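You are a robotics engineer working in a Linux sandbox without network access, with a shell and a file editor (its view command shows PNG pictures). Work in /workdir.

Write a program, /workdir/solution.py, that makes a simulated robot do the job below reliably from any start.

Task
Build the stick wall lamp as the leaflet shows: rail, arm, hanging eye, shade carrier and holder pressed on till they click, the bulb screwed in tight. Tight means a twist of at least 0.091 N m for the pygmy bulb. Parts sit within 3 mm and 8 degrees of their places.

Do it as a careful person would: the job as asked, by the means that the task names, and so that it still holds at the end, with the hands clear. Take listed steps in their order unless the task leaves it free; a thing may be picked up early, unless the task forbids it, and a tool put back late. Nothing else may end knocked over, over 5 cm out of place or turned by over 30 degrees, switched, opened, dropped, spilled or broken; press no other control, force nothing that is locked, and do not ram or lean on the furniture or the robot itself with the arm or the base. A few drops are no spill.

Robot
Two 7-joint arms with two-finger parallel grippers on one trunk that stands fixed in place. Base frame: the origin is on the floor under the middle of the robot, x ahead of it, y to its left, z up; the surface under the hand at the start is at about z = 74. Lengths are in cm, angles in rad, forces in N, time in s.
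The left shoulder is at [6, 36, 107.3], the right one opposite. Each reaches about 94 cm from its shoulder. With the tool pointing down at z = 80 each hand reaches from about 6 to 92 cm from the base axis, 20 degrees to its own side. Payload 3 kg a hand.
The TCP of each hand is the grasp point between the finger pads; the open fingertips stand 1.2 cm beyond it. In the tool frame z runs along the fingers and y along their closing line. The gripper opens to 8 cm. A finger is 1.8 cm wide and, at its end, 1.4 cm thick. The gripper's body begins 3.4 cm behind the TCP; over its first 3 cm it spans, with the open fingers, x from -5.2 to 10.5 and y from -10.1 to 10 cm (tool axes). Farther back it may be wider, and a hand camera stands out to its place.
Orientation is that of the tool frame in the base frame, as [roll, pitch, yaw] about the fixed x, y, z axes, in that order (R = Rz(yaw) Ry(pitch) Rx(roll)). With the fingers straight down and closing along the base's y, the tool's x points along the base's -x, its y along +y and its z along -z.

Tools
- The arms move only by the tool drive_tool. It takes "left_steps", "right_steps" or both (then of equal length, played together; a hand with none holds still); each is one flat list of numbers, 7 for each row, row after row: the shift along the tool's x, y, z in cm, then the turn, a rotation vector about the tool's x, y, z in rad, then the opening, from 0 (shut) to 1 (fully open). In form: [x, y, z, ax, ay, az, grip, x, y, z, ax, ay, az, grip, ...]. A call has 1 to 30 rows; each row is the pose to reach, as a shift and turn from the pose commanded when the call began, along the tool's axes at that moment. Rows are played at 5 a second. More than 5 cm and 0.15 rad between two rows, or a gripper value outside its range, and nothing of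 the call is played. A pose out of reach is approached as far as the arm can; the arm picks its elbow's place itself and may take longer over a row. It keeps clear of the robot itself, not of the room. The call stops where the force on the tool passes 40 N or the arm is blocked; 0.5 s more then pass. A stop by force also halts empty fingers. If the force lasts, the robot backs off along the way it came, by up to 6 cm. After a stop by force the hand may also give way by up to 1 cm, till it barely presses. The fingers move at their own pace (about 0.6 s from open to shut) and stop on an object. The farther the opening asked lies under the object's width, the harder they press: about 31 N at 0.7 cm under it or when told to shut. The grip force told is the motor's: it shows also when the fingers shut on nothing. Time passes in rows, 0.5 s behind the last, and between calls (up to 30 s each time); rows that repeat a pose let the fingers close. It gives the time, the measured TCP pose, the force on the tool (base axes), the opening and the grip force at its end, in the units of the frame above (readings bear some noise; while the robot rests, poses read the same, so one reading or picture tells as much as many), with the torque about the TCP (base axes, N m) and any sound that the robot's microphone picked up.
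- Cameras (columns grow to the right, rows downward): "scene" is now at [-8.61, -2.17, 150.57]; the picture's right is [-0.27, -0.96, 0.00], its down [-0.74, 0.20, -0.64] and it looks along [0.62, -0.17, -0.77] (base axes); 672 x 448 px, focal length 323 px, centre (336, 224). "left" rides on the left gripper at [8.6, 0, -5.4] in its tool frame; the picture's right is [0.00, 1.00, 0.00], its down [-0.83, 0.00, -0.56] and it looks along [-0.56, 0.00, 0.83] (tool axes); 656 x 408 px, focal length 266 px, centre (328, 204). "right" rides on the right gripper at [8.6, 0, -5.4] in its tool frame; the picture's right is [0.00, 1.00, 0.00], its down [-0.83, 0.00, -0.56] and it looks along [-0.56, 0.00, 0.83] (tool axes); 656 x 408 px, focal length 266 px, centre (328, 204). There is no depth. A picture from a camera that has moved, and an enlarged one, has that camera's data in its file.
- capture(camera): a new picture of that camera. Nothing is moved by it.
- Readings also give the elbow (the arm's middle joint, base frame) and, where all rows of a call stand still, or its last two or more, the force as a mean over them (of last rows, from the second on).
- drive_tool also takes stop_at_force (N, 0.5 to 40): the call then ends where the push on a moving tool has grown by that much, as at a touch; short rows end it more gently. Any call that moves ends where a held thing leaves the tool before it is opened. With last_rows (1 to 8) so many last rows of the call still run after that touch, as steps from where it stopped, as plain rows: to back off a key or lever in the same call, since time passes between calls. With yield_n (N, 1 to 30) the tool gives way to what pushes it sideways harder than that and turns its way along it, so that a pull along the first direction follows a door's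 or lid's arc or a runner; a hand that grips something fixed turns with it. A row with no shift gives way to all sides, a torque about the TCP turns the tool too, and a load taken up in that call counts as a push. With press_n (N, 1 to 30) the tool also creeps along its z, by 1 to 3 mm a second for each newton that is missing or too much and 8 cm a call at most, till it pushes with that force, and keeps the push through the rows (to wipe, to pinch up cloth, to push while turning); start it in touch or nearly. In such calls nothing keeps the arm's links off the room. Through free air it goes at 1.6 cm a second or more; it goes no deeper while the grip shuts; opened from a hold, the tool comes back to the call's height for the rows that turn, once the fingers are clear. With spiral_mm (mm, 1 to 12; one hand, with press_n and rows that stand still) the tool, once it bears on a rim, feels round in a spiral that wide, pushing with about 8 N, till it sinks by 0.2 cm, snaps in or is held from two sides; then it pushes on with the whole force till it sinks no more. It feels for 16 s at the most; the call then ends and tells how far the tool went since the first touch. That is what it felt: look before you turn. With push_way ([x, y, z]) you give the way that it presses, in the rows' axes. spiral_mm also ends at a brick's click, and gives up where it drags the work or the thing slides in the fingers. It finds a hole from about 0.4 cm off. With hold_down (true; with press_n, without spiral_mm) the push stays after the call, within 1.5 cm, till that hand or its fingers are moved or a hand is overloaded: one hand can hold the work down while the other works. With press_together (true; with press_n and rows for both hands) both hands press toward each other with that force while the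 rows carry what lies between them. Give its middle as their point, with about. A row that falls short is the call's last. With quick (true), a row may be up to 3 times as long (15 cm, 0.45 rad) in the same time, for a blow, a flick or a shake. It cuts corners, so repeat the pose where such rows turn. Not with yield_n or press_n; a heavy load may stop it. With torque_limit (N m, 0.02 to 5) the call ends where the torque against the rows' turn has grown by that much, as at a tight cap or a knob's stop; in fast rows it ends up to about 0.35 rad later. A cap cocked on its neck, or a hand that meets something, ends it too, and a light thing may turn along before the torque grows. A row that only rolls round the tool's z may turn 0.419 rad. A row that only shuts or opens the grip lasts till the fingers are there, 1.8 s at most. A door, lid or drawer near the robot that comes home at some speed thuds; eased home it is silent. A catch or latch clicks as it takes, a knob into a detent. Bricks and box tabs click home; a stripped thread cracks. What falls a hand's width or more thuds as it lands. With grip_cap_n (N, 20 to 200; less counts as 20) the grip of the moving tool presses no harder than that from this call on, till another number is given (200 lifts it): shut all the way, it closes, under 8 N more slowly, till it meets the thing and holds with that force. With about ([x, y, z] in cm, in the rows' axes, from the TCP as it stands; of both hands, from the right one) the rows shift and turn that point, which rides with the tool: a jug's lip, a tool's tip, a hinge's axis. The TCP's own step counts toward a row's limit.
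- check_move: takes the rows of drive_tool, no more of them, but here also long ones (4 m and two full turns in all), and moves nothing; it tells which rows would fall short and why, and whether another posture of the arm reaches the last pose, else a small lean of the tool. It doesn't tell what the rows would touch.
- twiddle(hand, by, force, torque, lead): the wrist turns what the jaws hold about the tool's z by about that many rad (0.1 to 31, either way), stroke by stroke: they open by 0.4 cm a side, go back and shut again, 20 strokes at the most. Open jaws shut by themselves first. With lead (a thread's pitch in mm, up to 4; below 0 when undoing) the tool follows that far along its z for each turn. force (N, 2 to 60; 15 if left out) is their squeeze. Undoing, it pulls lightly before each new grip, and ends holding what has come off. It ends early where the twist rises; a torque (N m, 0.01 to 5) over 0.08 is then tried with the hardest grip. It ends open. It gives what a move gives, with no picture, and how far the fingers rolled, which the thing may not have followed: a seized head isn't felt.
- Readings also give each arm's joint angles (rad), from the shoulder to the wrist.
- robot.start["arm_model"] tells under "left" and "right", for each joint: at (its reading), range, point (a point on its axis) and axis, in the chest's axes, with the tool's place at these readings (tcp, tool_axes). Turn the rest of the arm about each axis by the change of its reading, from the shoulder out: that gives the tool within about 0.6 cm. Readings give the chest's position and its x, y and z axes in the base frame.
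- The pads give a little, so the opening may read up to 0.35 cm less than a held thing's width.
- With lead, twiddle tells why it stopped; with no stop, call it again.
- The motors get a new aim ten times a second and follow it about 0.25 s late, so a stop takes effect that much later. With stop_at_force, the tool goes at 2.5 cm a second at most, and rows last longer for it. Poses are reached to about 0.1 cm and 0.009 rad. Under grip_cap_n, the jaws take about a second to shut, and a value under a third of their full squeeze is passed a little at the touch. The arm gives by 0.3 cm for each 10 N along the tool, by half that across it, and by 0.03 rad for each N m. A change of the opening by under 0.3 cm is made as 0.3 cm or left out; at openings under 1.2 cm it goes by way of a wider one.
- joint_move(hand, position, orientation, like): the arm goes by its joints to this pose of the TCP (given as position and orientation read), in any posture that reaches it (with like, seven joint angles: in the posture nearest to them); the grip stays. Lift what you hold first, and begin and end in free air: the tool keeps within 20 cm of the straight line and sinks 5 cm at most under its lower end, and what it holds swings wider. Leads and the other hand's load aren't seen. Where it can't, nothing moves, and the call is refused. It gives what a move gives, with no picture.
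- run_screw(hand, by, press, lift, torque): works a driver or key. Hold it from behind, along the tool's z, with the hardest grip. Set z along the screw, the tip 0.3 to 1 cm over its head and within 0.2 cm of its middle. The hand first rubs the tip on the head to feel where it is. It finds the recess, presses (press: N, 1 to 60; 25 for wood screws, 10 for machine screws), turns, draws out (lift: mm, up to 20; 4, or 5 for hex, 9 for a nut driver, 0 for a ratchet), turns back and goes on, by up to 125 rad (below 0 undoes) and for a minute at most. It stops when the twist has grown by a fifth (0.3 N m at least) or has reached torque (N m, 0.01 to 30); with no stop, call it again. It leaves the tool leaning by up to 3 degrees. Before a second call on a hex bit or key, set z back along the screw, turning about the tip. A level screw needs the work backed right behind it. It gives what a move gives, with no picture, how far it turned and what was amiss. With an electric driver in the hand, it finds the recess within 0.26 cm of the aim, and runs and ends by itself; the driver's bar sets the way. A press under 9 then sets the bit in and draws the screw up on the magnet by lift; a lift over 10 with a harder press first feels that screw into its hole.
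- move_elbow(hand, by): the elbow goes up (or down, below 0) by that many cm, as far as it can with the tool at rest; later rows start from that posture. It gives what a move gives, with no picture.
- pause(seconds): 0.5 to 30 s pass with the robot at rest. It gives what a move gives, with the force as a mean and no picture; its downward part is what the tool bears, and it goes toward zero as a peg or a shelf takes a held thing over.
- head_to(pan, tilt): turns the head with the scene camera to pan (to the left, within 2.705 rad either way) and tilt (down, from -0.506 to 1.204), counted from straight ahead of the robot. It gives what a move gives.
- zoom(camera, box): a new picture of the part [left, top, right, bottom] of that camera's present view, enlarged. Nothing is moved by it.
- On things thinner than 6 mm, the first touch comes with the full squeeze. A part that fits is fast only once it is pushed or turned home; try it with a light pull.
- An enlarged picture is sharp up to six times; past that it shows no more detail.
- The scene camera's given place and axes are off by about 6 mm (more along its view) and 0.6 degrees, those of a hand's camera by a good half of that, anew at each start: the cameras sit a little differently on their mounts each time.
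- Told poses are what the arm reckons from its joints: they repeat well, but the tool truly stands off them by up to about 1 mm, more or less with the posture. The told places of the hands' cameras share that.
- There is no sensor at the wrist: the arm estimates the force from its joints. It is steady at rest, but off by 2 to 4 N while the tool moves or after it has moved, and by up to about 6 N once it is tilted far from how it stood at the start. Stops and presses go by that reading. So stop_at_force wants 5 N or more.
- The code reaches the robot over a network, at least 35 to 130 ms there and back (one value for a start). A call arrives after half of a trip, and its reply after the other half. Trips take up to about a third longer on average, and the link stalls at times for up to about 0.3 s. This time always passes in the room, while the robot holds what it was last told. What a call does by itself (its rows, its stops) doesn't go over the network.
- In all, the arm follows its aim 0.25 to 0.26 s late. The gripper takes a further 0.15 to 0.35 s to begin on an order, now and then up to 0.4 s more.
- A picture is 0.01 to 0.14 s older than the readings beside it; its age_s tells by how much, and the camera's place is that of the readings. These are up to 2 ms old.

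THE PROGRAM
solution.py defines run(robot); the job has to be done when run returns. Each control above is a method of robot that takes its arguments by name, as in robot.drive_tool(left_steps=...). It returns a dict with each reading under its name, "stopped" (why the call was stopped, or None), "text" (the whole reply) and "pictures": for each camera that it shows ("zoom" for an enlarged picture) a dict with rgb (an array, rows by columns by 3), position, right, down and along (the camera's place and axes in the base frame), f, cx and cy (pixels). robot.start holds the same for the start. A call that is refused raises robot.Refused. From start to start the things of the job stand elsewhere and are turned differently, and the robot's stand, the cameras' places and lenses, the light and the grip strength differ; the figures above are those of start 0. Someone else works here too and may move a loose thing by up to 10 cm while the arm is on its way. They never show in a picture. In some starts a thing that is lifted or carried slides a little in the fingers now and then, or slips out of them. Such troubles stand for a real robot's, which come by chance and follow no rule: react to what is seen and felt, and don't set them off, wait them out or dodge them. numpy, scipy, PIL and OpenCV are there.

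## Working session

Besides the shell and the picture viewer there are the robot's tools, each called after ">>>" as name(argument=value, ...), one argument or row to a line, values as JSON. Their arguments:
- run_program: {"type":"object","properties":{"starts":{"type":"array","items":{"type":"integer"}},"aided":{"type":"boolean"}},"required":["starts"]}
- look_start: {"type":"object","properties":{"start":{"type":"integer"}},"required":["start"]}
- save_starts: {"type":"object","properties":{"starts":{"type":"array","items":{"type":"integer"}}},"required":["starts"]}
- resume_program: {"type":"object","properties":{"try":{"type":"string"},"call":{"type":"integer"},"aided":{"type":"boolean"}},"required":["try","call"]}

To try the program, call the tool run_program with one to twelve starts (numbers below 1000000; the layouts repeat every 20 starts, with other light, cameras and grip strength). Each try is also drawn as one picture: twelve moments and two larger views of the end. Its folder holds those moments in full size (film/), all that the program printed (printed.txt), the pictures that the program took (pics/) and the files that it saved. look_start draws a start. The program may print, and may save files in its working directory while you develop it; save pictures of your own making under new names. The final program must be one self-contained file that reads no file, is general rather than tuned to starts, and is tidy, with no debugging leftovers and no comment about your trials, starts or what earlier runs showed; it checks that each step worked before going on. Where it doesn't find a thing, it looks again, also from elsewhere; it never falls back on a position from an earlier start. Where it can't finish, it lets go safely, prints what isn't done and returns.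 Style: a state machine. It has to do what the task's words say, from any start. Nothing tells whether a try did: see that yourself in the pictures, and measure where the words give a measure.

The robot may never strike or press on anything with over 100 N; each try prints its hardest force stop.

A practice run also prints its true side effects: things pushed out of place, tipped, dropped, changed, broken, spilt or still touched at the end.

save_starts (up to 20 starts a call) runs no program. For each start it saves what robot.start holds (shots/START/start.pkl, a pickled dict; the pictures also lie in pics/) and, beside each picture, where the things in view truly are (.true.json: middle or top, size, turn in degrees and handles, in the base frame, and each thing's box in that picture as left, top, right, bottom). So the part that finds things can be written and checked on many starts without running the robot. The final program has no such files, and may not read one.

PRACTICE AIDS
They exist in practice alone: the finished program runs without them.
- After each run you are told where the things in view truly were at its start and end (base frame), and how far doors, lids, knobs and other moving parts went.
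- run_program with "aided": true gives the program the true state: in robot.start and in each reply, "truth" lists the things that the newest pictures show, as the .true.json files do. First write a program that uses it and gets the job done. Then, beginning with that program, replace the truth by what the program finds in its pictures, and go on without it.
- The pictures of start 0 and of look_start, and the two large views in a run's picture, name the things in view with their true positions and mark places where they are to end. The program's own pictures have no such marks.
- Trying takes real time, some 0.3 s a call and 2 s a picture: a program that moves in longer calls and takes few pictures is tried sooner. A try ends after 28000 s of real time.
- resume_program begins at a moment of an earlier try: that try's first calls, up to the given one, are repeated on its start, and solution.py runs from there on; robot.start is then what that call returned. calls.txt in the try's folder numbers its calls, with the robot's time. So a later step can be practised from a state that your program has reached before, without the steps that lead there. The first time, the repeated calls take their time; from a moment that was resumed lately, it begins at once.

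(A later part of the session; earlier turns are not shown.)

```bash
cd /workdir && cat src/e_hand.py
```

```text
# ---------------------------------------------------------------------------- the hands

DOWN = pose(turn=(0, PI, 0))
OPEN = 8.0


class Trouble(Exception):
    """Something did not go as planned."""


SETBACKS = (Trouble, ArithmeticError, LookupError, TypeError, ValueError, cv2.error)     # or the pictures made no sense


def tool_pose(point, yaw, pitch=0.0):
    """Fingers down, the camera looking along the yaw; pitch swings the camera's sight downward."""
    return flat(*point, yaw) @ pose(turn=(0, pitch, 0)) @ DOWN


class Link:
    """The robot's controls, with the newest readings and the number of joints heard to click that still hold."""

    def __init__(self, robot):
        self.robot, self.readings, self.clicks = robot, dict(robot.start), 0

    def __call__(self, control, **arguments):
        try:
            reply = getattr(self.robot, control)(**arguments)
        except self.robot.Refused as refusal:
            raise Trouble(f"{control} was refused: {refusal}") from refusal
        if "left_position" in reply:
            self.readings = reply
        heard = str(reply.get("heard"))
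        self.clicks += heard.count("snap") - heard.count("pop")
        return reply

    def settle(self):
        self("pause", seconds=0.6)


class Arm:
    """An arm's joints, to tell which poses (in the base frame) it holds with ease."""

    def __init__(self, start, side):
        model = start["arm_model"][side]
        chest = axes_at(start["chest position"], *unit(np.array(start["chest axes"])[1:]))
        self.rest = np.array(model["at"])
        self.axes, self.points = unit(np.array(model["axis"]) @ chest[:3, :3].T), apply(chest, model["point"])
        self.tool = chest @ axes_at(model["tcp"], *unit(np.array(model["tool_axes"])[1:]))
        self.low, self.high = np.array(model["range"]).T + [[0.04], [-0.04]]
        self.low[3] = 0.5       # the arm never stretches quite straight
        self.easy = np.r_[self.rest[:6], (self.low[6] + self.high[6]) / 2]

    def forward(self, angles):
        """For rows of joint angles: the tool's poses, and the joints' axes and places."""
        m, step = np.tile(np.eye(4), (2, len(angles), 1, 1))
        axes, points = [], []
        for axis, point, turn in zip(self.axes, self.points, (angles - self.rest).T):
            axes.append(m[:, :3, :3] @ axis)
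            points.append(m[:, :3, :3] @ point + m[:, :3, 3])
            step[:, :3, :3] = Rotation.from_rotvec(np.outer(turn, axis)).as_matrix()
            step[:, :3, 3] = point - step[:, :3, :3] @ point
            m = m @ step
        return m @ self.tool, np.stack(axes, 1), np.stack(points, 1)

    def solve(self, goals):
        """Joint angles for the goals, and their strain: about 1 at ease, infinite out of reach."""
        angles = np.tile(self.easy, (len(goals), 1))
        for weight in np.r_[np.full(30, 0.1), np.zeros(8)]:
            tools, axes, points = self.forward(angles)
            turn = Rotation.from_matrix(goals[:, :3, :3] @ tools[:, :3, :3].transpose(0, 2, 1)).as_rotvec()
            miss = np.c_[(goals - tools)[:, :3, 3] / 30, turn][..., None]
            rates = np.concatenate([np.cross(axes, tools[:, None, :3, 3] - points) / 30, axes], 2)
            tight = np.exp((self.low - angles) / 0.25) - np.exp((angles - self.high) / 0.25)
            pull = weight * (0.5 * (self.easy - angles) + 3 * tight)[..., None]
            back = rates.transpose(0, 2, 1)
            step = (pull + rates @ np.linalg.solve(back @ rates + 0.003 * np.eye(6), miss - back @ pull))[..., 0]
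            step /= np.maximum(1, np.abs(step).max(1, keepdims=True) / 0.3)
            angles = (angles + step).clip(self.low, self.high)
        strain = 4 * np.abs(tight).sum(1) + 0.15 * ((angles - self.easy) ** 2).sum(1)
        return angles, np.where(np.abs(miss).max((1, 2)) < 0.01, strain, np.inf)


class Hand:
    def __init__(self, link, side, scene):
        self.link, self.side, self.scene = link, side, scene
        self.arm = Arm(link.readings, side)
        self.sign = 1 if side == "left" else -1
        self.partner = None
        self.board = np.eye(4)       # the board in the base frame, as this arm reckons
        self.offset = np.eye(4)      # the camera's true pose against its told one
        self.aim = self.reading()    # the pose last commanded, in the base frame
        self.opening = self.gap
        self.load = None             # what it holds, as a body in the tool frame
        picture = link.readings["pictures"][side]
        self.mount = inverse(self.aim) @ camera_pose(picture)
        self.lens = {key: picture[key] for key in ("rgb", "f", "cx", "cy")}

    # ---- readings

    def reading(self):
        m = pose(self.link.readings[self.side + "_position"])
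        m[:3, :3] = Rotation.from_euler("xyz", self.link.readings[self.side + "_orientation"]).as_matrix()
        return m

    @property
    def tool(self):
        return inverse(self.board) @ self.reading()

    @property
    def held(self):
        """The pose of what it holds."""
        return self.tool @ self.load.pose

    @property
    def gap(self):
        return self.link.readings[self.side + "_finger_gap"]

    @property
    def angles(self):
        return np.array(self.link.readings[self.side + "_joint angles"])

    @property
    def cramped(self):
        """Whether the wrist is rolled far over or nearly straight."""
        return abs(self.angles[4]) > 1.4 or self.angles[5] < 0.3

    @property
    def push(self):
        """The force with which the tool bears down."""
        return self.link.readings[self.side + "_force"][2]

    @property
    def shape(self):
        return hand_shape(round(self.gap, 1))

    @property
    def parking(self):
        return inverse(self.board) @ tool_pose((50, 33 * self.sign, 108), -0.6 * self.sign)

    @property
    def parked(self):
        return apart(self.tool, self.parking)[0] < 2

    def bodies(self):
        """The hand and what it holds."""
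        return [Body(self.shape, self.tool), *([Body(self.load.shape, self.held)] if self.load else [])]

    def swing(self, tool):
        """The tool's yaw from this hand's middle posture, counted outward."""
        middle = PI / 2 - 0.6 * self.sign
        across = tool[:3, 1]
        return -self.sign * ((np.arctan2(-across[0], across[1]) - middle + PI) % (2 * PI) - PI)

    def solve(self, goals):
        return self.arm.solve(self.board @ np.reshape(goals, (-1, 4, 4)))

    def strain(self, goals):
        return self.solve(goals)[1] if len(goals) else np.zeros(0)

    # ---- plain moves

    def rows(self, steps):
        return [float(x) for step in steps for x in (*step, np.clip(self.opening / OPEN, 0, 1))]

    def play(self, steps, **options):
        """Plays rows, given as vectors from the commanded pose, and keeps track of that pose."""
        reply = self.link("drive_tool", **{self.side + "_steps": self.rows(steps)}, **options)
        self.aim = self.reading() if reply["stopped"] else self.aim @ from_vector(steps[-1])
        if self.load and ("left the tool" in str(reply["stopped"]) or self.gap < 0.08):
            self.scene.last_seen, self.load = self.held[:3, 3], None
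            raise Trouble(f"the {self.scene.kind.name} slipped out of the {self.side} hand")
        return reply

    def move(self, goal, speed=3.0, **options):
        """Goes straight to a pose, gently at both ends, at about `speed` cm a row."""
        while True:
            way = to_vector(inverse(self.aim) @ self.board @ goal)
            count = max(1, int(np.ceil(max(np.linalg.norm(way[:3]) / speed, np.linalg.norm(way[3:]) / 0.09))))
            shares = (1 - np.cos(np.linspace(0, PI, min(count, 29) + 2)[1:])) / 2 * min(1, 29 / count)
            reply = self.play(np.outer(shares, way), **options)
            if reply["stopped"] or count <= 29:
                break
        distance, angle = apart(self.aim, self.reading())
        self.aim = between(self.aim, self.reading(), 1.0 if distance > 0.15 or angle > 0.015 else 0.3)
        return reply

    def go(self, goal, speed=3.0):
        """A move through free air, which has to arrive."""
        for _ in range(2):
            stopped = self.move(goal, speed)["stopped"]
            distance, angle = apart(self.tool, goal)
            if stopped:
                raise Trouble(f"the {self.side} hand was stopped: {stopped}")
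            if distance < 0.3 and angle < 0.03:
                return
        raise Trouble(f"the {self.side} hand fell short by {distance:.1f} cm and {angle:.2f} rad")

    def feel(self, shift, force, pace=0.25):
        """Shifts the tool along the board's axes till it meets the force.  Tells whether it did."""
        way = np.r_[(inverse(self.aim) @ self.board)[:3, :3] @ shift, 0, 0, 0]
        count = int(np.clip(np.ceil(np.linalg.norm(shift) / pace), 1, 30))
        return bool(self.play(np.outer(np.arange(1, count + 1) / count, way), stop_at_force=force)["stopped"])

    def creep(self, goal):
        """Goes the last bit of a way by feel.  Tells how far short of the goal it met something twice."""
        for _ in range(2):
            if not self.feel(goal[:3, 3] - self.tool[:3, 3], 8, 0.3):
                return 0.0
        return apart(goal, self.tool)[0]

    def relax(self):
        """Takes back whatever the tool is pushed beyond where it stands."""
        if apart(self.aim, self.reading())[0] > 0.15:
            self.play(np.outer((0.4, 0.8, 1), to_vector(inverse(self.aim) @ self.reading())))

    def set_gap(self, gap, squeeze=200):
        self.opening = min(gap, OPEN)
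        self.play(np.zeros((2, 6)), grip_cap_n=squeeze)

    def let_go(self, room=0.4):
        self.load = None
        self.set_gap(self.gap + 2 * room)

    def reaches(self, *goals):
        steps = [to_vector(inverse(self.aim) @ self.board @ goal) for goal in goals]
        reply = self.link("check_move", **{self.side + "_steps": self.rows(steps)})
        return not reply.get(self.side + " hand would fall short")

    # ---- ways round the things on the board

    def room(self, tool, limit):
        """How far the hand and its load would keep from the things about and the other hand, up to a limit."""
        obstacles, partner = self.scene.obstacles(), self.partner.bodies()
        for shape, at in [(self.shape, tool), *([(self.load.shape, tool @ self.load.pose)] if self.load else [])]:
            limit = min(clearance(shape, at, obstacles, limit), clearance(shape, at, partner, limit + 1) - 1)
        return limit

    def free(self, stops, least=None):
        """Whether it keeps the least distance on straight ways between the stops, or else comes hardly any nearer."""
        least = min(self.room(stops[0], 0.5) - 0.1, 0.4) if least is None else least
        for a, b in zip(stops, stops[1:]):
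            length, done = np.dot(apart(a, b), (1, 18)) + 1e-6, 0.0
            while done < 1:
                done = min(1, done + max(0.5, self.room(between(a, b, done), max(least, 0) + 3) - least) / length)
                if self.room(between(a, b, done), max(least, 0) + 0.1) <= least:
                    return False
        return True

    def exits(self):
        """Poses nearby to which the way is free, beginning with its own."""
        tool, out = self.tool, flat(-8 * self.sign, 0)
        nearby = [tool, backed(tool, 7), out @ tool, raised(tool, 7), flat(0, -7) @ tool, out @ backed(tool, 12)]
        return (stop for stop in nearby if self.free([tool, stop]))

    def routes(self, goal, margin):
        """Stops on ways up, across and down, each as low as the things about allow."""
        halfway = []
        if apart(self.tool, goal)[1] > 1.5:
            middle = (self.angles + self.solve(goal)[0]) / 2
            halfway = [inverse(self.board) @ self.arm.forward(middle)[0][0]]
        entries = [entry for entry in (goal, backed(goal, 7)) if self.free([raised(entry, 12), entry, goal], 0.3)]
        for start, entry in ((start, entry) for start in self.exits() for entry in entries[:1]):
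            for height in np.arange(max(start[2, 3], entry[2, 3]), 50, 1.5):
                stops = [raised(end, height - end[2, 3]) for end in (start, *halfway, entry)]
                if halfway:
                    stops[1][:3, 3] = (stops[0] + stops[2])[:3, 3] / 2
                if self.room(stops[0], margin + 0.1) > margin and self.free(stops, margin):
                    if self.free([start, stops[0]]) and self.free([stops[-1], entry], 0.3):
                        yield [start, *stops, entry, goal]
                    break

    def follow(self, stops):
        for stop in stops:
            if apart(stop, self.tool)[0] > 0.3 or apart(stop, self.tool)[1] > 0.02:
                self.go(stop, 2.0 if apart(stop, stops[-1])[0] < 0.1 else 3.0)

    def travel_to_any(self, goals, margin=2.0, insist=False):
        """Goes to the first of the goals that can be reached, and tells which that is; else None.

        If it insists, the other hand has to make way."""
        goals = list(goals)
        roll, bend = self.angles[4:6]
        for goal in goals if abs(roll) < PI / 2 or bend > 0.1 else ():
            if len(goals) == 1 or self.strain([goal])[0] < np.inf:
                for stops in itertools.islice(self.routes(goal, margin), 3 if len(goals) == 1 else 1):
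                    if self.reaches(*stops):
                        self.follow(stops)
                        return goal
        if goals and insist and not self.partner.parked:
            self.partner.park(insist=False)
        elif goals and self.cramped:
            self.unwind()
        else:
            return None
        return self.travel_to_any(goals, margin)

    def travel(self, goal, margin=2.0):
        if self.travel_to_any([goal], margin, insist=not self.partner.load) is None:
            raise Trouble(f"no free way for the {self.side} hand")

    def park(self, insist=True):
        """Goes high to its own side, in an easy posture."""
        if self.travel_to_any([self.parking], insist=insist) is None or self.cramped:
            self.unwind()

    def unwind(self):
        """Goes to its parking place by its joints, which frees a wrist that has flipped over or is at its end."""
        for stop in self.exits():
            if self.room(stop, 3.1) > 3 and self.reaches(stop):
                self.follow([stop])
                break
        start, end = self.angles, self.solve(self.parking)[0][0]
        least, shares = np.clip(self.room(self.tool, 3) - 0.5, 0.3, 2.5), np.linspace(0, 1, 13)[:, None]
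        for spread, detour in zip(np.linspace(0, 0.7, 200), np.random.default_rng(0).normal(size=(200, 7))):
            way = start + shares * (end - start) + np.interp(shares, (0, 0.25, 1), (0, spread, 0)) * detour
            tools = self.arm.forward(way)[0]
            if (way > self.arm.low)[1:].all() and (way < self.arm.high)[1:].all() and self.free(
                    [self.tool, *(inverse(self.board) @ tools[1:])], least):
                break
        else:
            raise Trouble(f"the {self.side} hand is shut in")
        log('unwind', self.side, start, spread, least)
        for angles, tool in zip(way[3::3], tools[3::3]):
            reply = self.link("joint_move", hand=self.side, position=tool[:3, 3].tolist(), like=angles.tolist(),
                              orientation=Rotation.from_matrix(tool[:3, :3]).as_euler("xyz").tolist())
            self.aim = self.reading()
            if reply["stopped"]:
                break
        if self.cramped:
            raise Trouble(f"the {self.side} wrist did not come free")

    # ---- the camera

    def facing(self, point, distance, yaw, pitch):
        """The tool pose at which the camera has the point in the middle of its picture."""
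        tool = tool_pose((0, 0, 0), yaw, pitch)
        tool[:3, 3] = point - apply(tool @ self.mount, (0, 0, distance))
        return tool

    def look_down_on(self, point, turn, pitch):
        """Takes the camera to a place high over a point, about as asked.  Tells whether there was one."""
        tallest = max([apply(b.pose, b.shape.bounds())[:, 2].max() for b in self.scene.bodies()], default=0)
        distance = 29 + max(0, tallest - 12)
        changes = ((0, 1), (0.2, 1), (0.2, 0.7), (0.4, 1), (0.4, 0.7), (-0.2, 1), (-0.2, 0.7))
        goals = [self.facing(point, distance, PI / 2 + turn * share * self.sign, pitch - less)
                 for less, share in changes]
        if self.travel_to_any(goals) is None:
            return False
        self.link.settle()
        return True

    def view(self, picture):
        fingers = Body(Shape(blanks=palm_boxes()[:2] + finger_boxes(self.gap)), self.tool)
        camera = inverse(self.board) @ camera_pose(picture) @ self.offset
        return View(picture, camera, [fingers, self.partner.bodies()[0]])

    def look(self, points):
        """An enlarged picture that takes in these points."""
        whole = View(self.lens, self.tool @ self.mount @ self.offset)
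        pixels = whole.project(np.asarray(points, float))[0].clip(0, whole.size)
        half = whole.size / 2 * np.clip((np.ptp(pixels, axis=0) / whole.size).max(), 1 / 6, 1)
        centre = ((pixels.min(0) + pixels.max(0)) / 2).clip(half, whole.size - half)
        corners = [int(round(x)) for x in (*(centre - half), *(centre + half))]
        return self.view(self.link("zoom", camera=self.side, box=corners)["pictures"]["zoom"])

    def look_round(self, points):
        """Enlarged pictures of the points from several sides."""
        return [self.look(points) for turn, pitch in ((0.0, 0.0), (0.9, 0.1), (-0.5, 0.6), (-1.5, 0.0))
                if self.look_down_on(points.mean(0), turn, pitch)]

    def scan(self):
        """Wide views of this hand's half of the board, which also calibrate its camera."""
        told, views, misfit = [], [], np.inf
        for x, turn, pitch in ((23, 0.0, 0.0), (23, 0.8, 0.15), (13, -0.5, 0.6), (18, -1.4, 0.1)):
            if self.look_down_on((-x * self.sign, 0, 0), turn, pitch):
                picture = self.link("capture", camera=self.side)["pictures"][self.side]
                view = self.view(picture)
                if register(view, rough=not views):
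                    told.append(camera_pose(picture))
                    views.append(view)
                    self.board, self.offset, misfit = calibrate(told, [v.camera for v in views], self.board)
        log('calib', self.side, len(views), to_vector(self.board), to_vector(self.offset), misfit)
        if len(views) < 3 or misfit > 12:
            raise Trouble("the board's grid was not made out")
        return views
```

View /workdir/runs/051_start73/film.png

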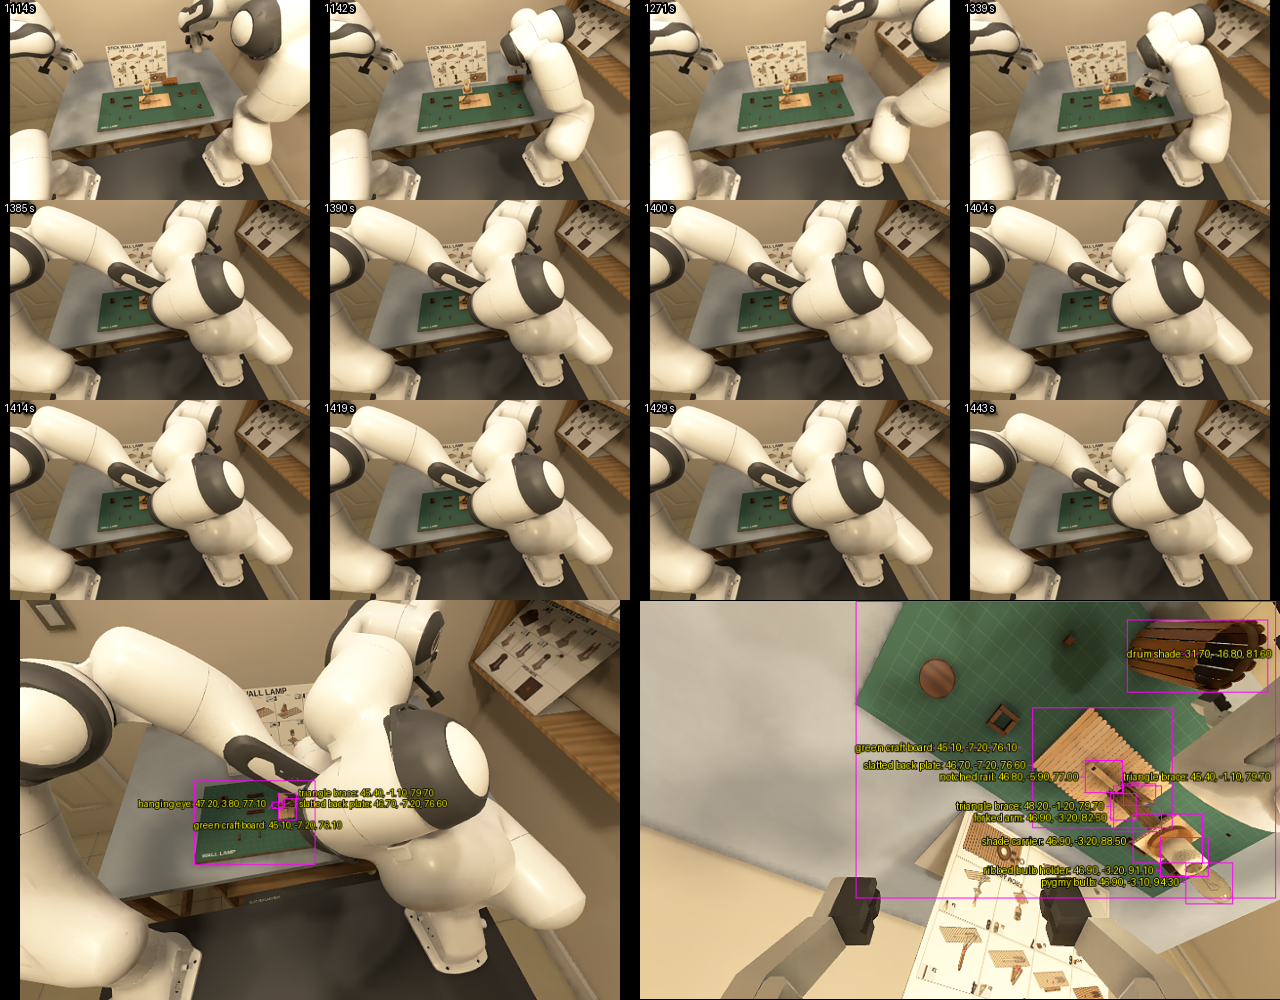

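```bash
cd /workdir && ls shots | head -30 && python3 - <<'E'
import glob,cv2,numpy as np
ims=[]
for s in range(20):
    f=sorted(glob.glob(f'shots/{s}/pics/*scene*.png'))
    if f:
        im=cv2.imread(f[0]); im=cv2.resize(im,(403,269)); cv2.putText(im,str(s),(5,25),0,0.8,(0,0,255),2); ims.append(im)
print(len(ims))
while len(ims)%4: ims.append(ims[0]*0)
cv2.imwrite('dev/rooms.png',np.vstack([np.hstack(ims[i:i+4]) for i in range(0,len(ims),4)]))
E
```

```text
0
1
10
11
12
13
14
15
16
17
18
19
2
3
4
5
6
7
8
9
20
```

```bash
cd /workdir && cat src/e_plan.py; sed -n 296,352p src/f_job.py; cat src/d_scene.py
```

```text
# ---------------------------------------------------------------------------- choosing grasps

STAND_OFF = 13.0     # from how far a hand comes straight in to a part that the other one holds


@dataclass(eq=False)
class Grasp:
    pose: np.ndarray     # the tool in the part's frame
    width: float         # the fingers' gap on the part
    opening: float       # their gap before
    cost: float = 0.0


@dataclass(eq=False)
class Hold:
    """A hand that has the part in a grasp, with the part at a pose."""
    hand: Hand
    grasp: Grasp
    at: np.ndarray
    cost: float = 0.0

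    @property
    def tool(self):
        return self.at @ self.grasp.pose


@dataclass(eq=False)
class Plan:
    """How a part is picked up and put in; if the hands differ, where one gives it to the other.

    Without a seat the part is only laid where there is more room."""
    pick: Hold
    seat: Hold = None
    meeting: np.ndarray = None


def closing_lines(item):
    """Directions across a round part's axis, the first of them level."""
    up = item.pose[2, :3]
    first = np.arctan2(up[0], -up[1]) if abs(up[2]) < 0.98 else PI / 2
    return [np.array([np.cos(t), np.sin(t), 0]) for t in first + np.arange(8) * PI / 8]


def fitting_grasps(item):
    """The grasps in which a part can be put into its place."""
    kind = item.kind
    first = np.arctan2(*closing_lines(item)[0][1::-1]) - PI / 2 if kind.round else 0.0
    grasps = []
    leans = span(kind.lean, 0.15)
    for (rank, (x, y, z)), k, lean in itertools.product(enumerate(kind.grips), range(kind.sides), leans):
        lowest = 0.25 + 0.92 * abs(np.sin(lean)) + 1.2 * np.cos(lean)       # the fingertips stay over the part's foot
        tool = tool_pose((x, y, max(z, lowest)), first + 2 * PI * k / kind.sides, lean)
        cost = 1.5 * abs(lean) + 2 * lean ** 2 + 2.5 * (rank > 0)
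        grasps.append(Grasp(tool, kind.width, min(OPEN, kind.width + 2 * kind.room), cost))
    return grasps


def other_grasps(item):
    """Grasps from above at those of the part's pinches that lie about level."""
    shape, up = item.kind.shape, item.pose[2, :3]
    outline = shape.at[::max(1, len(shape.at) // 300)]
    grasps = []
    pinches = [(point, side * unit(np.array(line, float)), width) for point, given, width in item.kind.pinches
               for line in (closing_lines(item) if given is None else [given]) for side in (1, -1)]
    for point, line, width in pinches:
        if abs(line @ up) > 0.6:
            continue
        for lean, aside, depth in itertools.product(span(0.9, 0.3), (0, 0.5, -0.5), (0, 0.45, 0.8, 1.05)):
            tool = axes_at(point, line, -up) @ pose(turn=lean * Y) @ pose((aside, 0, -depth))
            local = apply(inverse(tool), outline)
            beside = (np.abs(local[:, 0]) < 1.1) & (local[:, 2] < 1.2) & (np.abs(local[:, 1]) > width / 2 + 0.2)
            if not beside.any() and PALM.nearest(local, 0.3) >= 0.3:
                cost = 1 + 1.5 * depth ** 2 + abs(aside)
                grasps += [Grasp(tool, width, min(OPEN, width + spare), cost + 1 / spare) for spare in (1.2, 0.6)]
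    return grasps


def tightness(grasp, way, bodies):
    """A cost for how closely the open hand passes things at these tool poses; infinite if it would meet them.

    The fingertips may come down to what the part lies on."""
    room = 1.5
    for tool in way:
        if clearance(fingers_shape(grasp.opening), raised(tool, 0.22), bodies, 0.2) < 0.14:
            return np.inf
        room = clearance(PALM, tool, bodies, room)
        if room < 0.25:
            return np.inf
    return 3 * (1.5 - room)


def feasible(holds, way, bodies):
    """Those of the holds that have room along a way and are within reach, cheapest first."""
    costs = {}
    for hold in holds:
        key = (hold.grasp.opening, *hold.tool.round(2).ravel())
        if key not in costs:
            costs[key] = tightness(hold.grasp, way(hold.tool), bodies)
        hold.cost += hold.grasp.cost + costs[key] + 0.25 * abs(hold.hand.swing(hold.tool) - 0.8)
    for hand in {hold.hand for hold in holds}:
        mine = [hold for hold in holds if hold.hand is hand and hold.cost < np.inf]
        for hold, strain in zip(mine, hand.strain([hold.tool for hold in mine])):
            hold.cost += 0.3 * strain
    return sorted((hold for hold in holds if hold.cost < np.inf), key=lambda hold: hold.cost)


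def picks(hands, item, grasps):
    bodies = hands[0].scene.obstacles(item)
    holds = [Hold(hand, grasp, item.pose, 2.0 * (hand.sign * item.pose[0, 3] > 0) + 2 * (1 + down))
             for grasp in grasps for down in [(item.pose @ grasp.pose)[2, 2]] if down < -0.45 for hand in hands]
    return feasible(holds, lambda tool: [backed(tool, back) for back in (0, 2, 4.5)], bodies)


def seats(hands, item, grasps):
    scene = hands[0].scene
    homes = scene.homes()
    holds = [Hold(hand, grasp, min(homes, key=lambda home: abs(hand.swing(home @ grasp.pose) - 0.8)))
             for grasp in grasps for hand in hands]
    return feasible(holds, lambda tool: [raised(tool, up) for up in (0, 2, 4)], scene.obstacles(item))


def pass_each_other(a, b):
    """Whether either hand can come and go while the other holds the part."""
    if a.pose[:3, 2] @ b.pose[:3, 2] > 0.3:
        return False
    for moving, still in ((a, b), (b, a)):
        other = [Body(hand_shape(still.width), still.pose)]
        for back in (0, 1.5, 3, 6, 9):
            if clearance(hand_shape(moving.opening), backed(moving.pose, back), other, 0.3) < 0.25:
                return False
    return True


def meetings(giver, taker, shape):
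    """Poses of the part over the board at which both hands hold it with ease, the best first."""
    turns = Rotation.random(1500, random_state=0).as_matrix()
    giving, taking = (turns @ hold.grasp.pose[:3, 2] for hold in (giver, taker))
    uncrossed = giver.hand.sign * unit(giving - taking)[:, 0] > 0.5
    turns = turns[(giving[:, 2] < 0.1) & (taking[:, 2] < 0.1) & uncrossed]
    places = lattice((-17, -4, 15), (-7,), (15, 22, 32))
    poses = np.tile(np.eye(4), (len(places), len(turns), 1, 1))
    poses[..., :3, :3] = turns
    poses[..., :3, 3] = places[:, None] - turns @ shape.middle
    poses = poses.reshape(-1, 4, 4)
    if not len(poses):
        return
    solved = [hold.hand.solve(poses @ hold.grasp.pose) for hold in (giver, taker)]
    cost = solved[0][1] + solved[1][1] + 0.15 * poses[:, 2, 3]
    bodies = giver.hand.scene.obstacles()

    def has_room(hold, angles, at):
        tools = [backed(at @ hold.grasp.pose, back) for back in (0, STAND_OFF / 2, STAND_OFF)]
        joints = apply(inverse(hold.hand.board), hold.hand.arm.forward(angles[None])[2][0, 3:])
        return (all(clearance(hand_shape(OPEN), tool, bodies, 3) >= 3 for tool in tools)
                and not any(body.near(joints, 9) for body in bodies) and hold.hand.strain(tools[-1:])[0] < np.inf)

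    for k in np.argsort(cost)[:min(150, np.isfinite(cost).sum())]:
        if all(has_room(hold, angles[k], poses[k]) for hold, (angles, _) in zip((giver, taker), solved)):
            yield poses[k]


def direct_plans(picking, seating):
    by_grasp = {(seat.hand, seat.grasp): seat for seat in seating}
    plans = [Plan(pick, by_grasp[pick.hand, pick.grasp]) for pick in picking if (pick.hand, pick.grasp) in by_grasp]
    return sorted(plans, key=lambda plan: plan.pick.cost + plan.seat.cost + 0.4 * apart(plan.pick.at, plan.seat.at)[1])


def relay_plans(picking, seating, shape):
    """Plans in which one hand picks the part up and the other takes it over."""
    pairs = sorted(((pick, seat) for pick in picking for seat in seating if pick.hand is not seat.hand),
                   key=lambda pair: pair[0].cost + pair[1].cost)
    passing = (pair for pair in pairs[:20000] if pass_each_other(pair[0].grasp, pair[1].grasp))
    for pick, seat in itertools.islice(passing, 12):
        for meeting in itertools.islice(meetings(pick, seat, shape), 2):
            yield Plan(pick, seat, meeting)


def plans(hands, item):
    """The ways to go on with a part, the simplest first."""
    fitting = fitting_grasps(item)
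    picking, seating = picks(hands, item, fitting), seats(hands, item, fitting)
    yield from direct_plans(picking, seating)[:12]
    picking = sorted(picking + picks(hands, item, other_grasps(item)), key=lambda pick: pick.cost)
    yield from relay_plans(picking, seating, item.kind.shape)
    yield from map(Plan, picking[:12])


def open_places(hand, attitude):
    """Holds in which a hand lays what it has on the board: upright, else as given, else any way that it rests."""
    scene, shape = hand.scene, hand.load.shape
    grasp = Grasp(inverse(hand.load.pose), hand.gap, min(OPEN, round(hand.gap, 1) + 0.8))
    attitudes = [(np.eye(4), 3 if scene.kind is BULB else -1), (attitude, 0)]
    attitudes += [(aligning(up, Z), 2) for up in scene.kind.rests[1:]]
    holds, bodies = [], scene.bodies()
    for x, y in lattice(span(28, 4), np.arange(-9, 7, 3)):
        for (turned, cost), yaw in itertools.product(attitudes, np.arange(8) * PI / 4):
            at = flat(0, 0, 0, yaw) @ turned
            at = pose(np.r_[x, y, 0] - apply(at, shape.middle)) @ at
            at = raised(at, -apply(at, shape.wire)[:, 2].min())
            hold = Hold(hand, grasp, at, cost + 0.1 * apart(at, hand.held)[0])
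            if hold.tool[2, 2] < -0.45 and abs(hand.swing(hold.tool) - 0.8) < 1.2:
                room = clearance(shape, at, bodies, min(6.0, (BOARD + 1 - np.abs(apply(at, shape.wire)[:, :2])).min()))
                hold.cost -= room
                if room > 2.5:
                    holds.append(hold)
    return feasible(holds, lambda tool: [backed(tool, back) for back in (0, 4, 8)], scene.obstacles())
            views = hand.look_round(spot + square(radius + 0.7 * reach, 0, radius))
            dump('hunt', views)
            fit = find_fallen(views, kind, spot, reach, bodies) if len(views) > 1 else None
            log('  spot', spot, len(views), fit and (to_vector(fit.pose), '%.2f/%.0f' % (fit.support, fit.seen)))
            if fit is None or fit.support < CHANCE or fit.seen < 6 * radius:
                continue
            views += hand.look_round(apply(fit.pose, kind.shape.bounds(0.7)))
            fit = best_twin(views, fit, bodies)
            show('hunt', views[-3:], [fit])
            log('  closer', to_vector(fit.pose), '%.2f/%.0f' % (fit.support, fit.seen))
            by_leaflet = apply(fit.pose, kind.shape.middle)[1] > BOARD[1] + 3
            if fit.support > (CLEAR if by_leaflet else SURE) and (best is None or fit.evidence > best.evidence):
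                best = fit
            if best and best.support > CLEAR:
                break
        if best is None:
            raise Trouble(f"the {kind.name} was not found")
        if kind is SHADE and best.pose[2, 2] < 0:
            best.pose = best.pose @ pose(2 * kind.shape.middle, PI * X)
        distance, angle = apart(scene.nearest_home(best.pose), best.pose)
        if not kind.clicks and distance < (0.5 if kind is BULB else 0.2) and angle < (0.3 if kind is BULB else 0.07):
            self.note_placed()
            return self.review if kind is BRACE else self.next_task()
        scene.items.append(Item(kind, best.pose, False))
        return self.approach

    # ---- states: taking a part

    def approach(self):
        """Chooses how to take the next part, goes before it and looks at it closely."""
        scene, kind = self.scene, self.kind
        log('=====', kind.name, self.link.readings['t'])
        if scene.lacks(kind):
            return self.hunt
        item = self.item = min((item for item in scene.items if item.kind is kind),
                               key=lambda item: (item.stored, -item.pose[1, 3]))
        for plan in plans(self.hands, item):
            hand, tool, seat = plan.pick.hand, plan.pick.tool, plan.seat
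            if any(apart(tool, missed)[0] < 0.4 and apart(tool, missed)[1] < 0.1 for missed in self.missed):
                continue
            direct = seat is not None and seat.hand is hand
            busy = [backed(tool, 4), raised(seat.tool, kind.entry + 0.7)] if direct else []
            if not (direct and self.post(hand.partner, scene.fit_region(), busy)):
                hand.partner.park()
            hand.set_gap(plan.pick.grasp.opening)
            if hand.travel_to_any([backed(tool, 4)], 1.4, insist=True) is not None and hand.reaches(tool):
                break
        else:
            x, y, _ = apply(item.pose, kind.shape.middle)
            if kind.round and abs(item.pose[0, 2]) > 0.8 and y > BOARD[1] and abs(x) < BOARD[0]:
                return self.drag
            raise Trouble(f"there is no way to take the {kind.name}")
        log('plan', describe(plan))
        self.plan, self.worker = plan, hand
        self.missed.append(tool)
        self.link.settle()
        view = hand.look(apply(item.pose, item.body().shape.bounds(0.8)))
# ---------------------------------------------------------------------------- what is known of the work

# The room that the leaning leaflet may take up, wherever it stands behind the board, and all that is farther back.
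LEAFLET = Shape(blanks=[np.vstack([box(-34, 34, 0, 40, -2, -2), box(-34, 34, 8.4, 40, 26, 26)]),
                        box(-60, 60, 12, 40, -2, 26)])


@dataclass(eq=False)
class Item:
    """A part that lies about, on its stand or not."""
    kind: Kind
    pose: np.ndarray
    stored: bool

    def body(self):
        return Body(self.kind.stored if self.stored else self.kind.shape, self.pose)

    def fitted(self, views, reach, fixed=()):
        return fit_level(views, self.body().shape, self.pose, reach, min(0.4, PI / self.kind.turns), fixed)


@dataclass(eq=False)
class Scene:
    plate: np.ndarray = None                       # the pose of the back plate
    lamp: Shape = PLATE.shape                      # the plate with all that is on it
    placed: dict = field(default_factory=dict)     # for the steps that are done, the part's pose on the plate
    items: list = field(default_factory=list)
    stands: list = field(default_factory=list)     # the stands that are empty
    background: np.ndarray = 0.0                   # what looked odd while all parts were on their stands
    last_seen: np.ndarray = field(default_factory=lambda: np.zeros(3))

    @property
    def undone(self):
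        return [step for step in range(len(STEPS)) if step not in self.placed]

    @property
    def kind(self):
        return STEPS[self.undone[0]][0]

    @property
    def home(self):
        return self.plate @ pose(STEPS[self.undone[0]][1])

    def homes(self):
        return [self.home @ flat(0, 0, 0, 2 * PI * k / self.kind.turns) for k in range(self.kind.turns)]

    def nearest_home(self, at):
        return min(self.homes(), key=lambda home: apart(home, at)[1])

    def built(self, steps):
        """The plate with the parts of these steps.  Braces may lean, so their edges are left out."""
        groups = [list(group) for group in PLATE.shape.source]
        for step in steps:
            kind = STEPS[step][0]
            more = [[apply(self.placed[step], solid) for solid in group] for group in kind.shape.source]
            for group, added in zip(groups, ([], [], more[0], []) if kind is BRACE else more):
                group += added
        return Shape(*groups)

    def note(self, step, at):
        """Notes where a step's part sits on the plate, or with None that it does not."""
        self.placed = {k: m for k, m in {**self.placed, step: at}.items() if m is not None}
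        self.lamp = self.built(self.placed)

    def lacks(self, kind):
        """Whether a part of this kind is neither on the lamp nor known to lie about."""
        return sum(STEPS[step][0] is kind for step in self.undone) > sum(item.kind is kind for item in self.items)

    def remove(self, item):
        self.items.remove(item)
        self.last_seen = item.pose[:3, 3]
        if item.stored:
            self.stands.append(Body(Shape(blanks=item.kind.stand), item.pose))

    def bodies(self, but=None):
        bodies = [item.body() for item in self.items if item is not but] + self.stands
        if but is not None and but.stored:
            bodies.append(Body(Shape(blanks=but.kind.stand), but.pose))
        return bodies + ([] if self.plate is None else [Body(self.lamp, self.plate)])

    def obstacles(self, but=None):
        """The bodies with the board, the table and the leaflet, which stands behind the board and all parts."""
        behind = max([BOARD[1] + 1, *(apply(item.pose, item.kind.shape.wire)[:, 1].max() + 1 for item in self.items)])
        return [Body(GROUND, np.eye(4)), Body(LEAFLET, flat(0, behind)), *self.bodies(but)]

    def fit_lamp(self, views, reach, about, fixed=(), shape=None):
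        """The lamp's best fit to the views, which show it about the given point, and farther off if need be."""
        level = flat(*self.plate[:2, 3], 0, yaw_of(self.plate))
        lamp = Body(shape or self.lamp, level, (1, 1, 0.1, 0.003, 0.003, 0.2), pose(about))
        best = locate(views, lamp, (reach, reach, 0, 0, 0, reach / 8), fixed)
        if best.support < CLEAR:
            best = max(best, locate(views, lamp, (1.5, 1.5, 0, 0, 0, 0.15), fixed), key=lambda fit: fit.evidence)
        return best

    def fit_region(self):
        """Points that bound what has to be seen to fit the present part."""
        r = self.kind.sight
        return apply(self.home, box(-4, 3, -2, 2, 0, 11) if self.kind is ARM else box(-r, r, -r / 2, r / 2, -1, 3.5))


def clearance(shape, at, bodies, limit):
    """How far a shape at a pose keeps from the bodies, up to a limit; zero or less if it meets one."""
    for body in bodies:
        there = inverse(body.pose) @ at
        if np.linalg.norm(apply(there, shape.middle) - body.shape.middle) < shape.radius + body.shape.radius + limit:
            limit = body.shape.nearest(apply(there, shape.wire), limit)
            if limit > 0:
                limit = shape.nearest(apply(inverse(there), body.shape.wire), limit)
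            if limit <= 0:
                break
    return limit
```

View /workdir/dev/rooms.png

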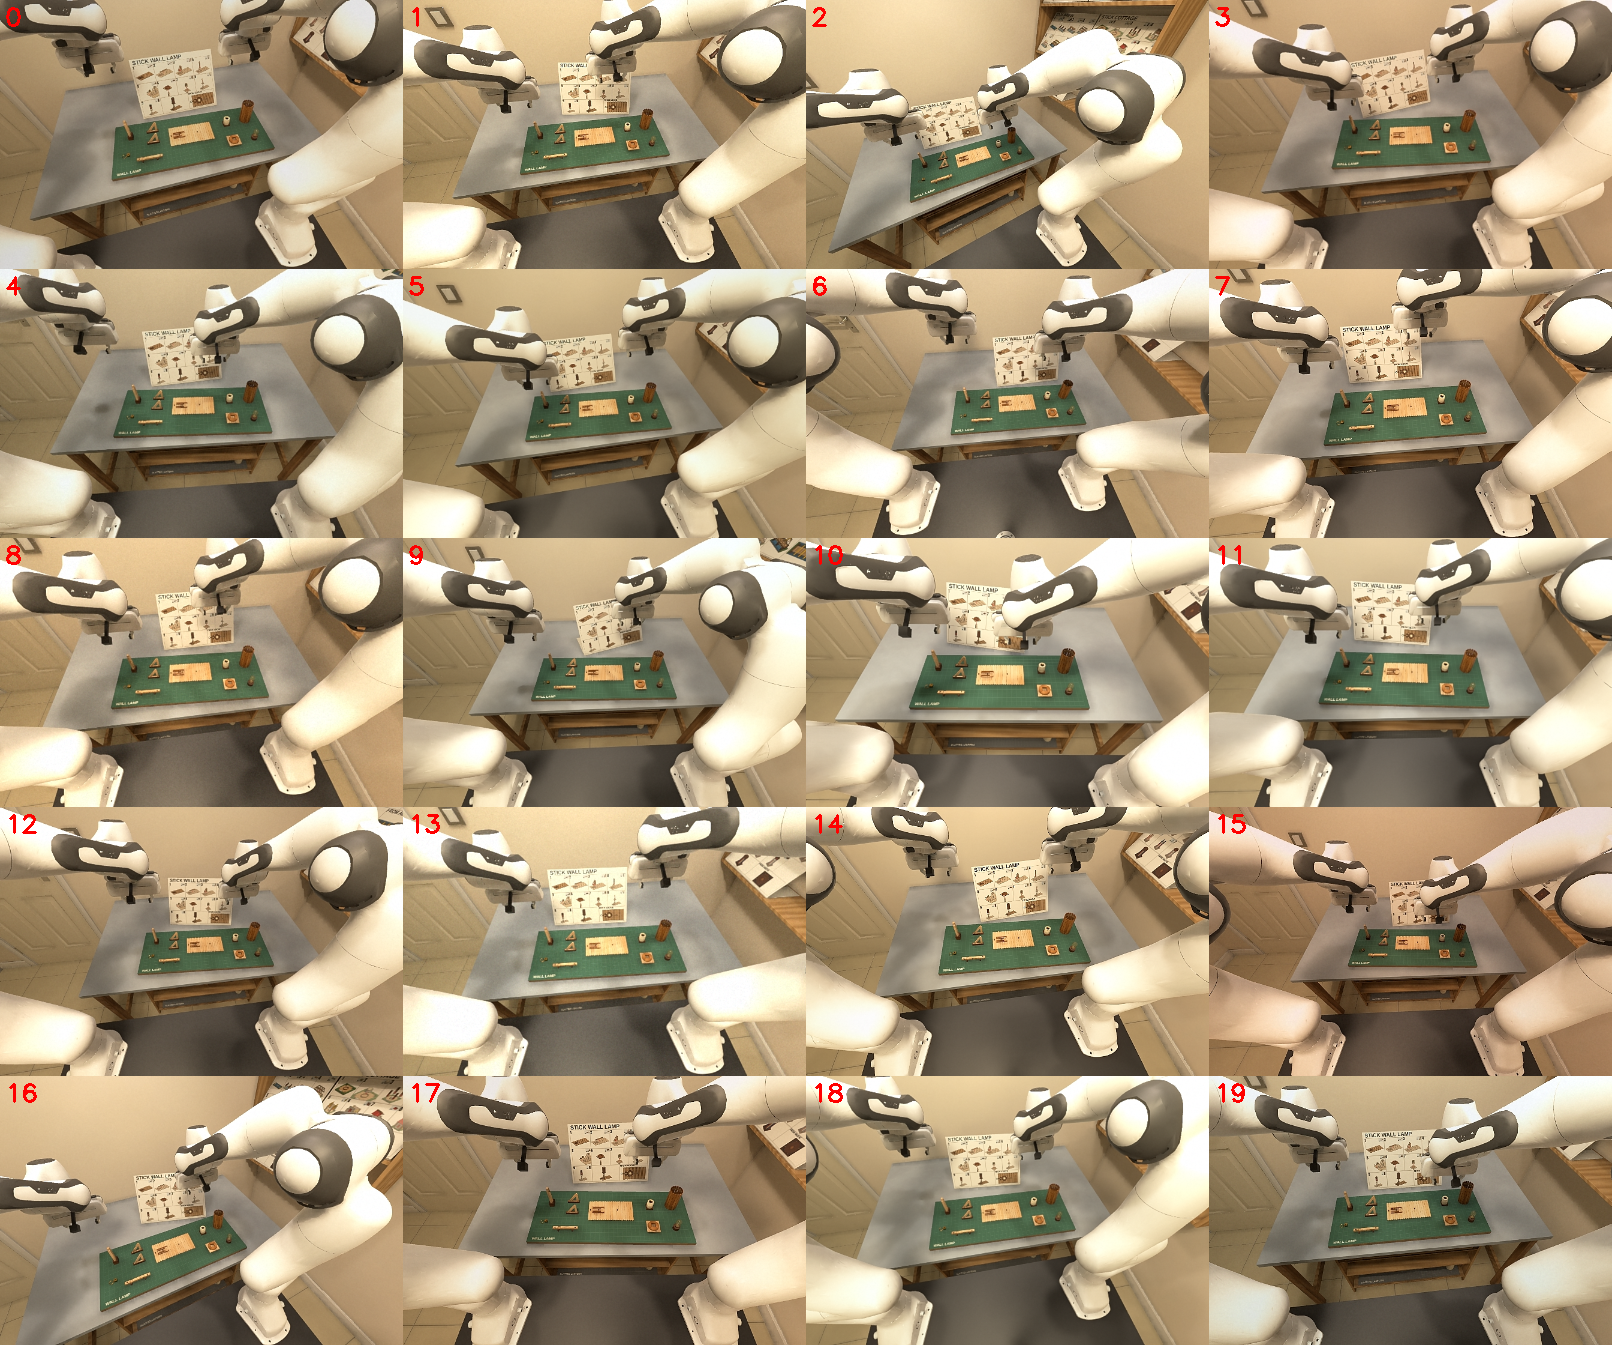

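```bash
cd /workdir && ls runs/051_start73 | head -30; grep -n -i "check_move\|joint_move" runs/051_start73/calls.txt | sed -n 1,400p | cut -c1-160 | awk 'NR>18 && NR<45'; sed -n 1,200p dev/build.py; ls dev
```

```text
calls.txt
d788_hunt.pkl
film
film.png
o01_hunt.jpg
o02_shade.jpg
o03_over.jpg
o04_over.jpg
p768_odd.png
pics
printed.txt
solution.py
st_710_8_approach.pkl
st_710_8_drag.pkl
st_721_8_search.pkl
st_768_8_approach.pkl
st_768_8_hunt.pkl
st_808_8_approach.pkl
st_816_8_pick.pkl
st_820_8_hand_over.pkl
st_845_8_carry.pkl
st_851_8_recover.pkl
st_852_8_search.pkl
st_859_8_recover.pkl
st_860_8_search.pkl
st_866_8_recover.pkl
st_867_8_search.pkl
st_873_8_recover.pkl
st_874_8_search.pkl
st_880_8_recover.pkl
91:91 139.8 s check_move
92:92 139.9 s check_move
103:103 153.7 s check_move
109:109 160.3 s check_move
112:112 162.6 s check_move
115:115 166.5 s check_move
122:122 174.5 s check_move
123:123 174.7 s check_move
134:134 188.2 s check_move
140:140 194.6 s check_move
144:144 198.8 s check_move
147:147 202.2 s check_move
154:154 210.6 s check_move
155:155 210.8 s check_move
162:162 218.4 s check_move
165:165 223.4 s check_move
171:171 231.4 s check_move
176:176 236.9 s check_move
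180:180 242.5 s check_move
184:184 247.4 s check_move
187:187 252.1 s check_move
192:192 258.6 s check_move
197:197 263.7 s check_move
201:201 269.3 s check_move
206:206 282.9 s check_move
209:209 287.5 s check_move
import os,sys,glob,base64,zlib
src='\n\n\n'.join(open(f).read().strip('\n') for f in sorted(glob.glob('/workdir/src/[a-z]_*.py')))
dbg=open('/workdir/dev/dbg.py').read()
for a in sys.argv[1:]:
    if a.endswith('.pkl'): dbg=dbg.replace('RESUME = None','RESUME = %r'%base64.b64encode(zlib.compress(open(a,'rb').read()))).replace('START = None','START = %r'%base64.b64encode(open(os.path.dirname(a)+'/start_info.pkl','rb').read()))
    elif a.endswith('.py'): dbg+=open(a).read()
open('/workdir/solution.py','w').write(src+dbg)
S.pkl
S2.pkl
brief.sh
build.py
dbg.py
e1.py
e2.py
e3.py
ed.py
fallen.pkl
final.py
final_1.py
final_2.py
fl.py
geo.py
holder.pkl
last.sh
lay.py
lib.py
lint.py
meas.py
mont.py
ov.py
rooms.png
t1.py
t10.py
t11.py
t12.py
t13.py
t14.py
t15.py
t16.py
t17.py
t18.py
t19.py
t2.py
t20.py
t21.py
t22.py
t23.py
t24.py
t25.py
t26.py
t27.py
t28.py
t29.py
t3.py
t30.py
t31.py
t32.py
t33.py
t34.py
t35.py
t36.py
t37.py
t38.py
t39.py
t4.py
t40.py
t41.py
t42.py
t5.py
t6.py
t7.py
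t8.py
t9.py
tl.py
var.sh
x1.py
x10.py
x2.py
x3.py
x4.py
x5.py
x6.py
x7.py
x8.py
x9.py
```

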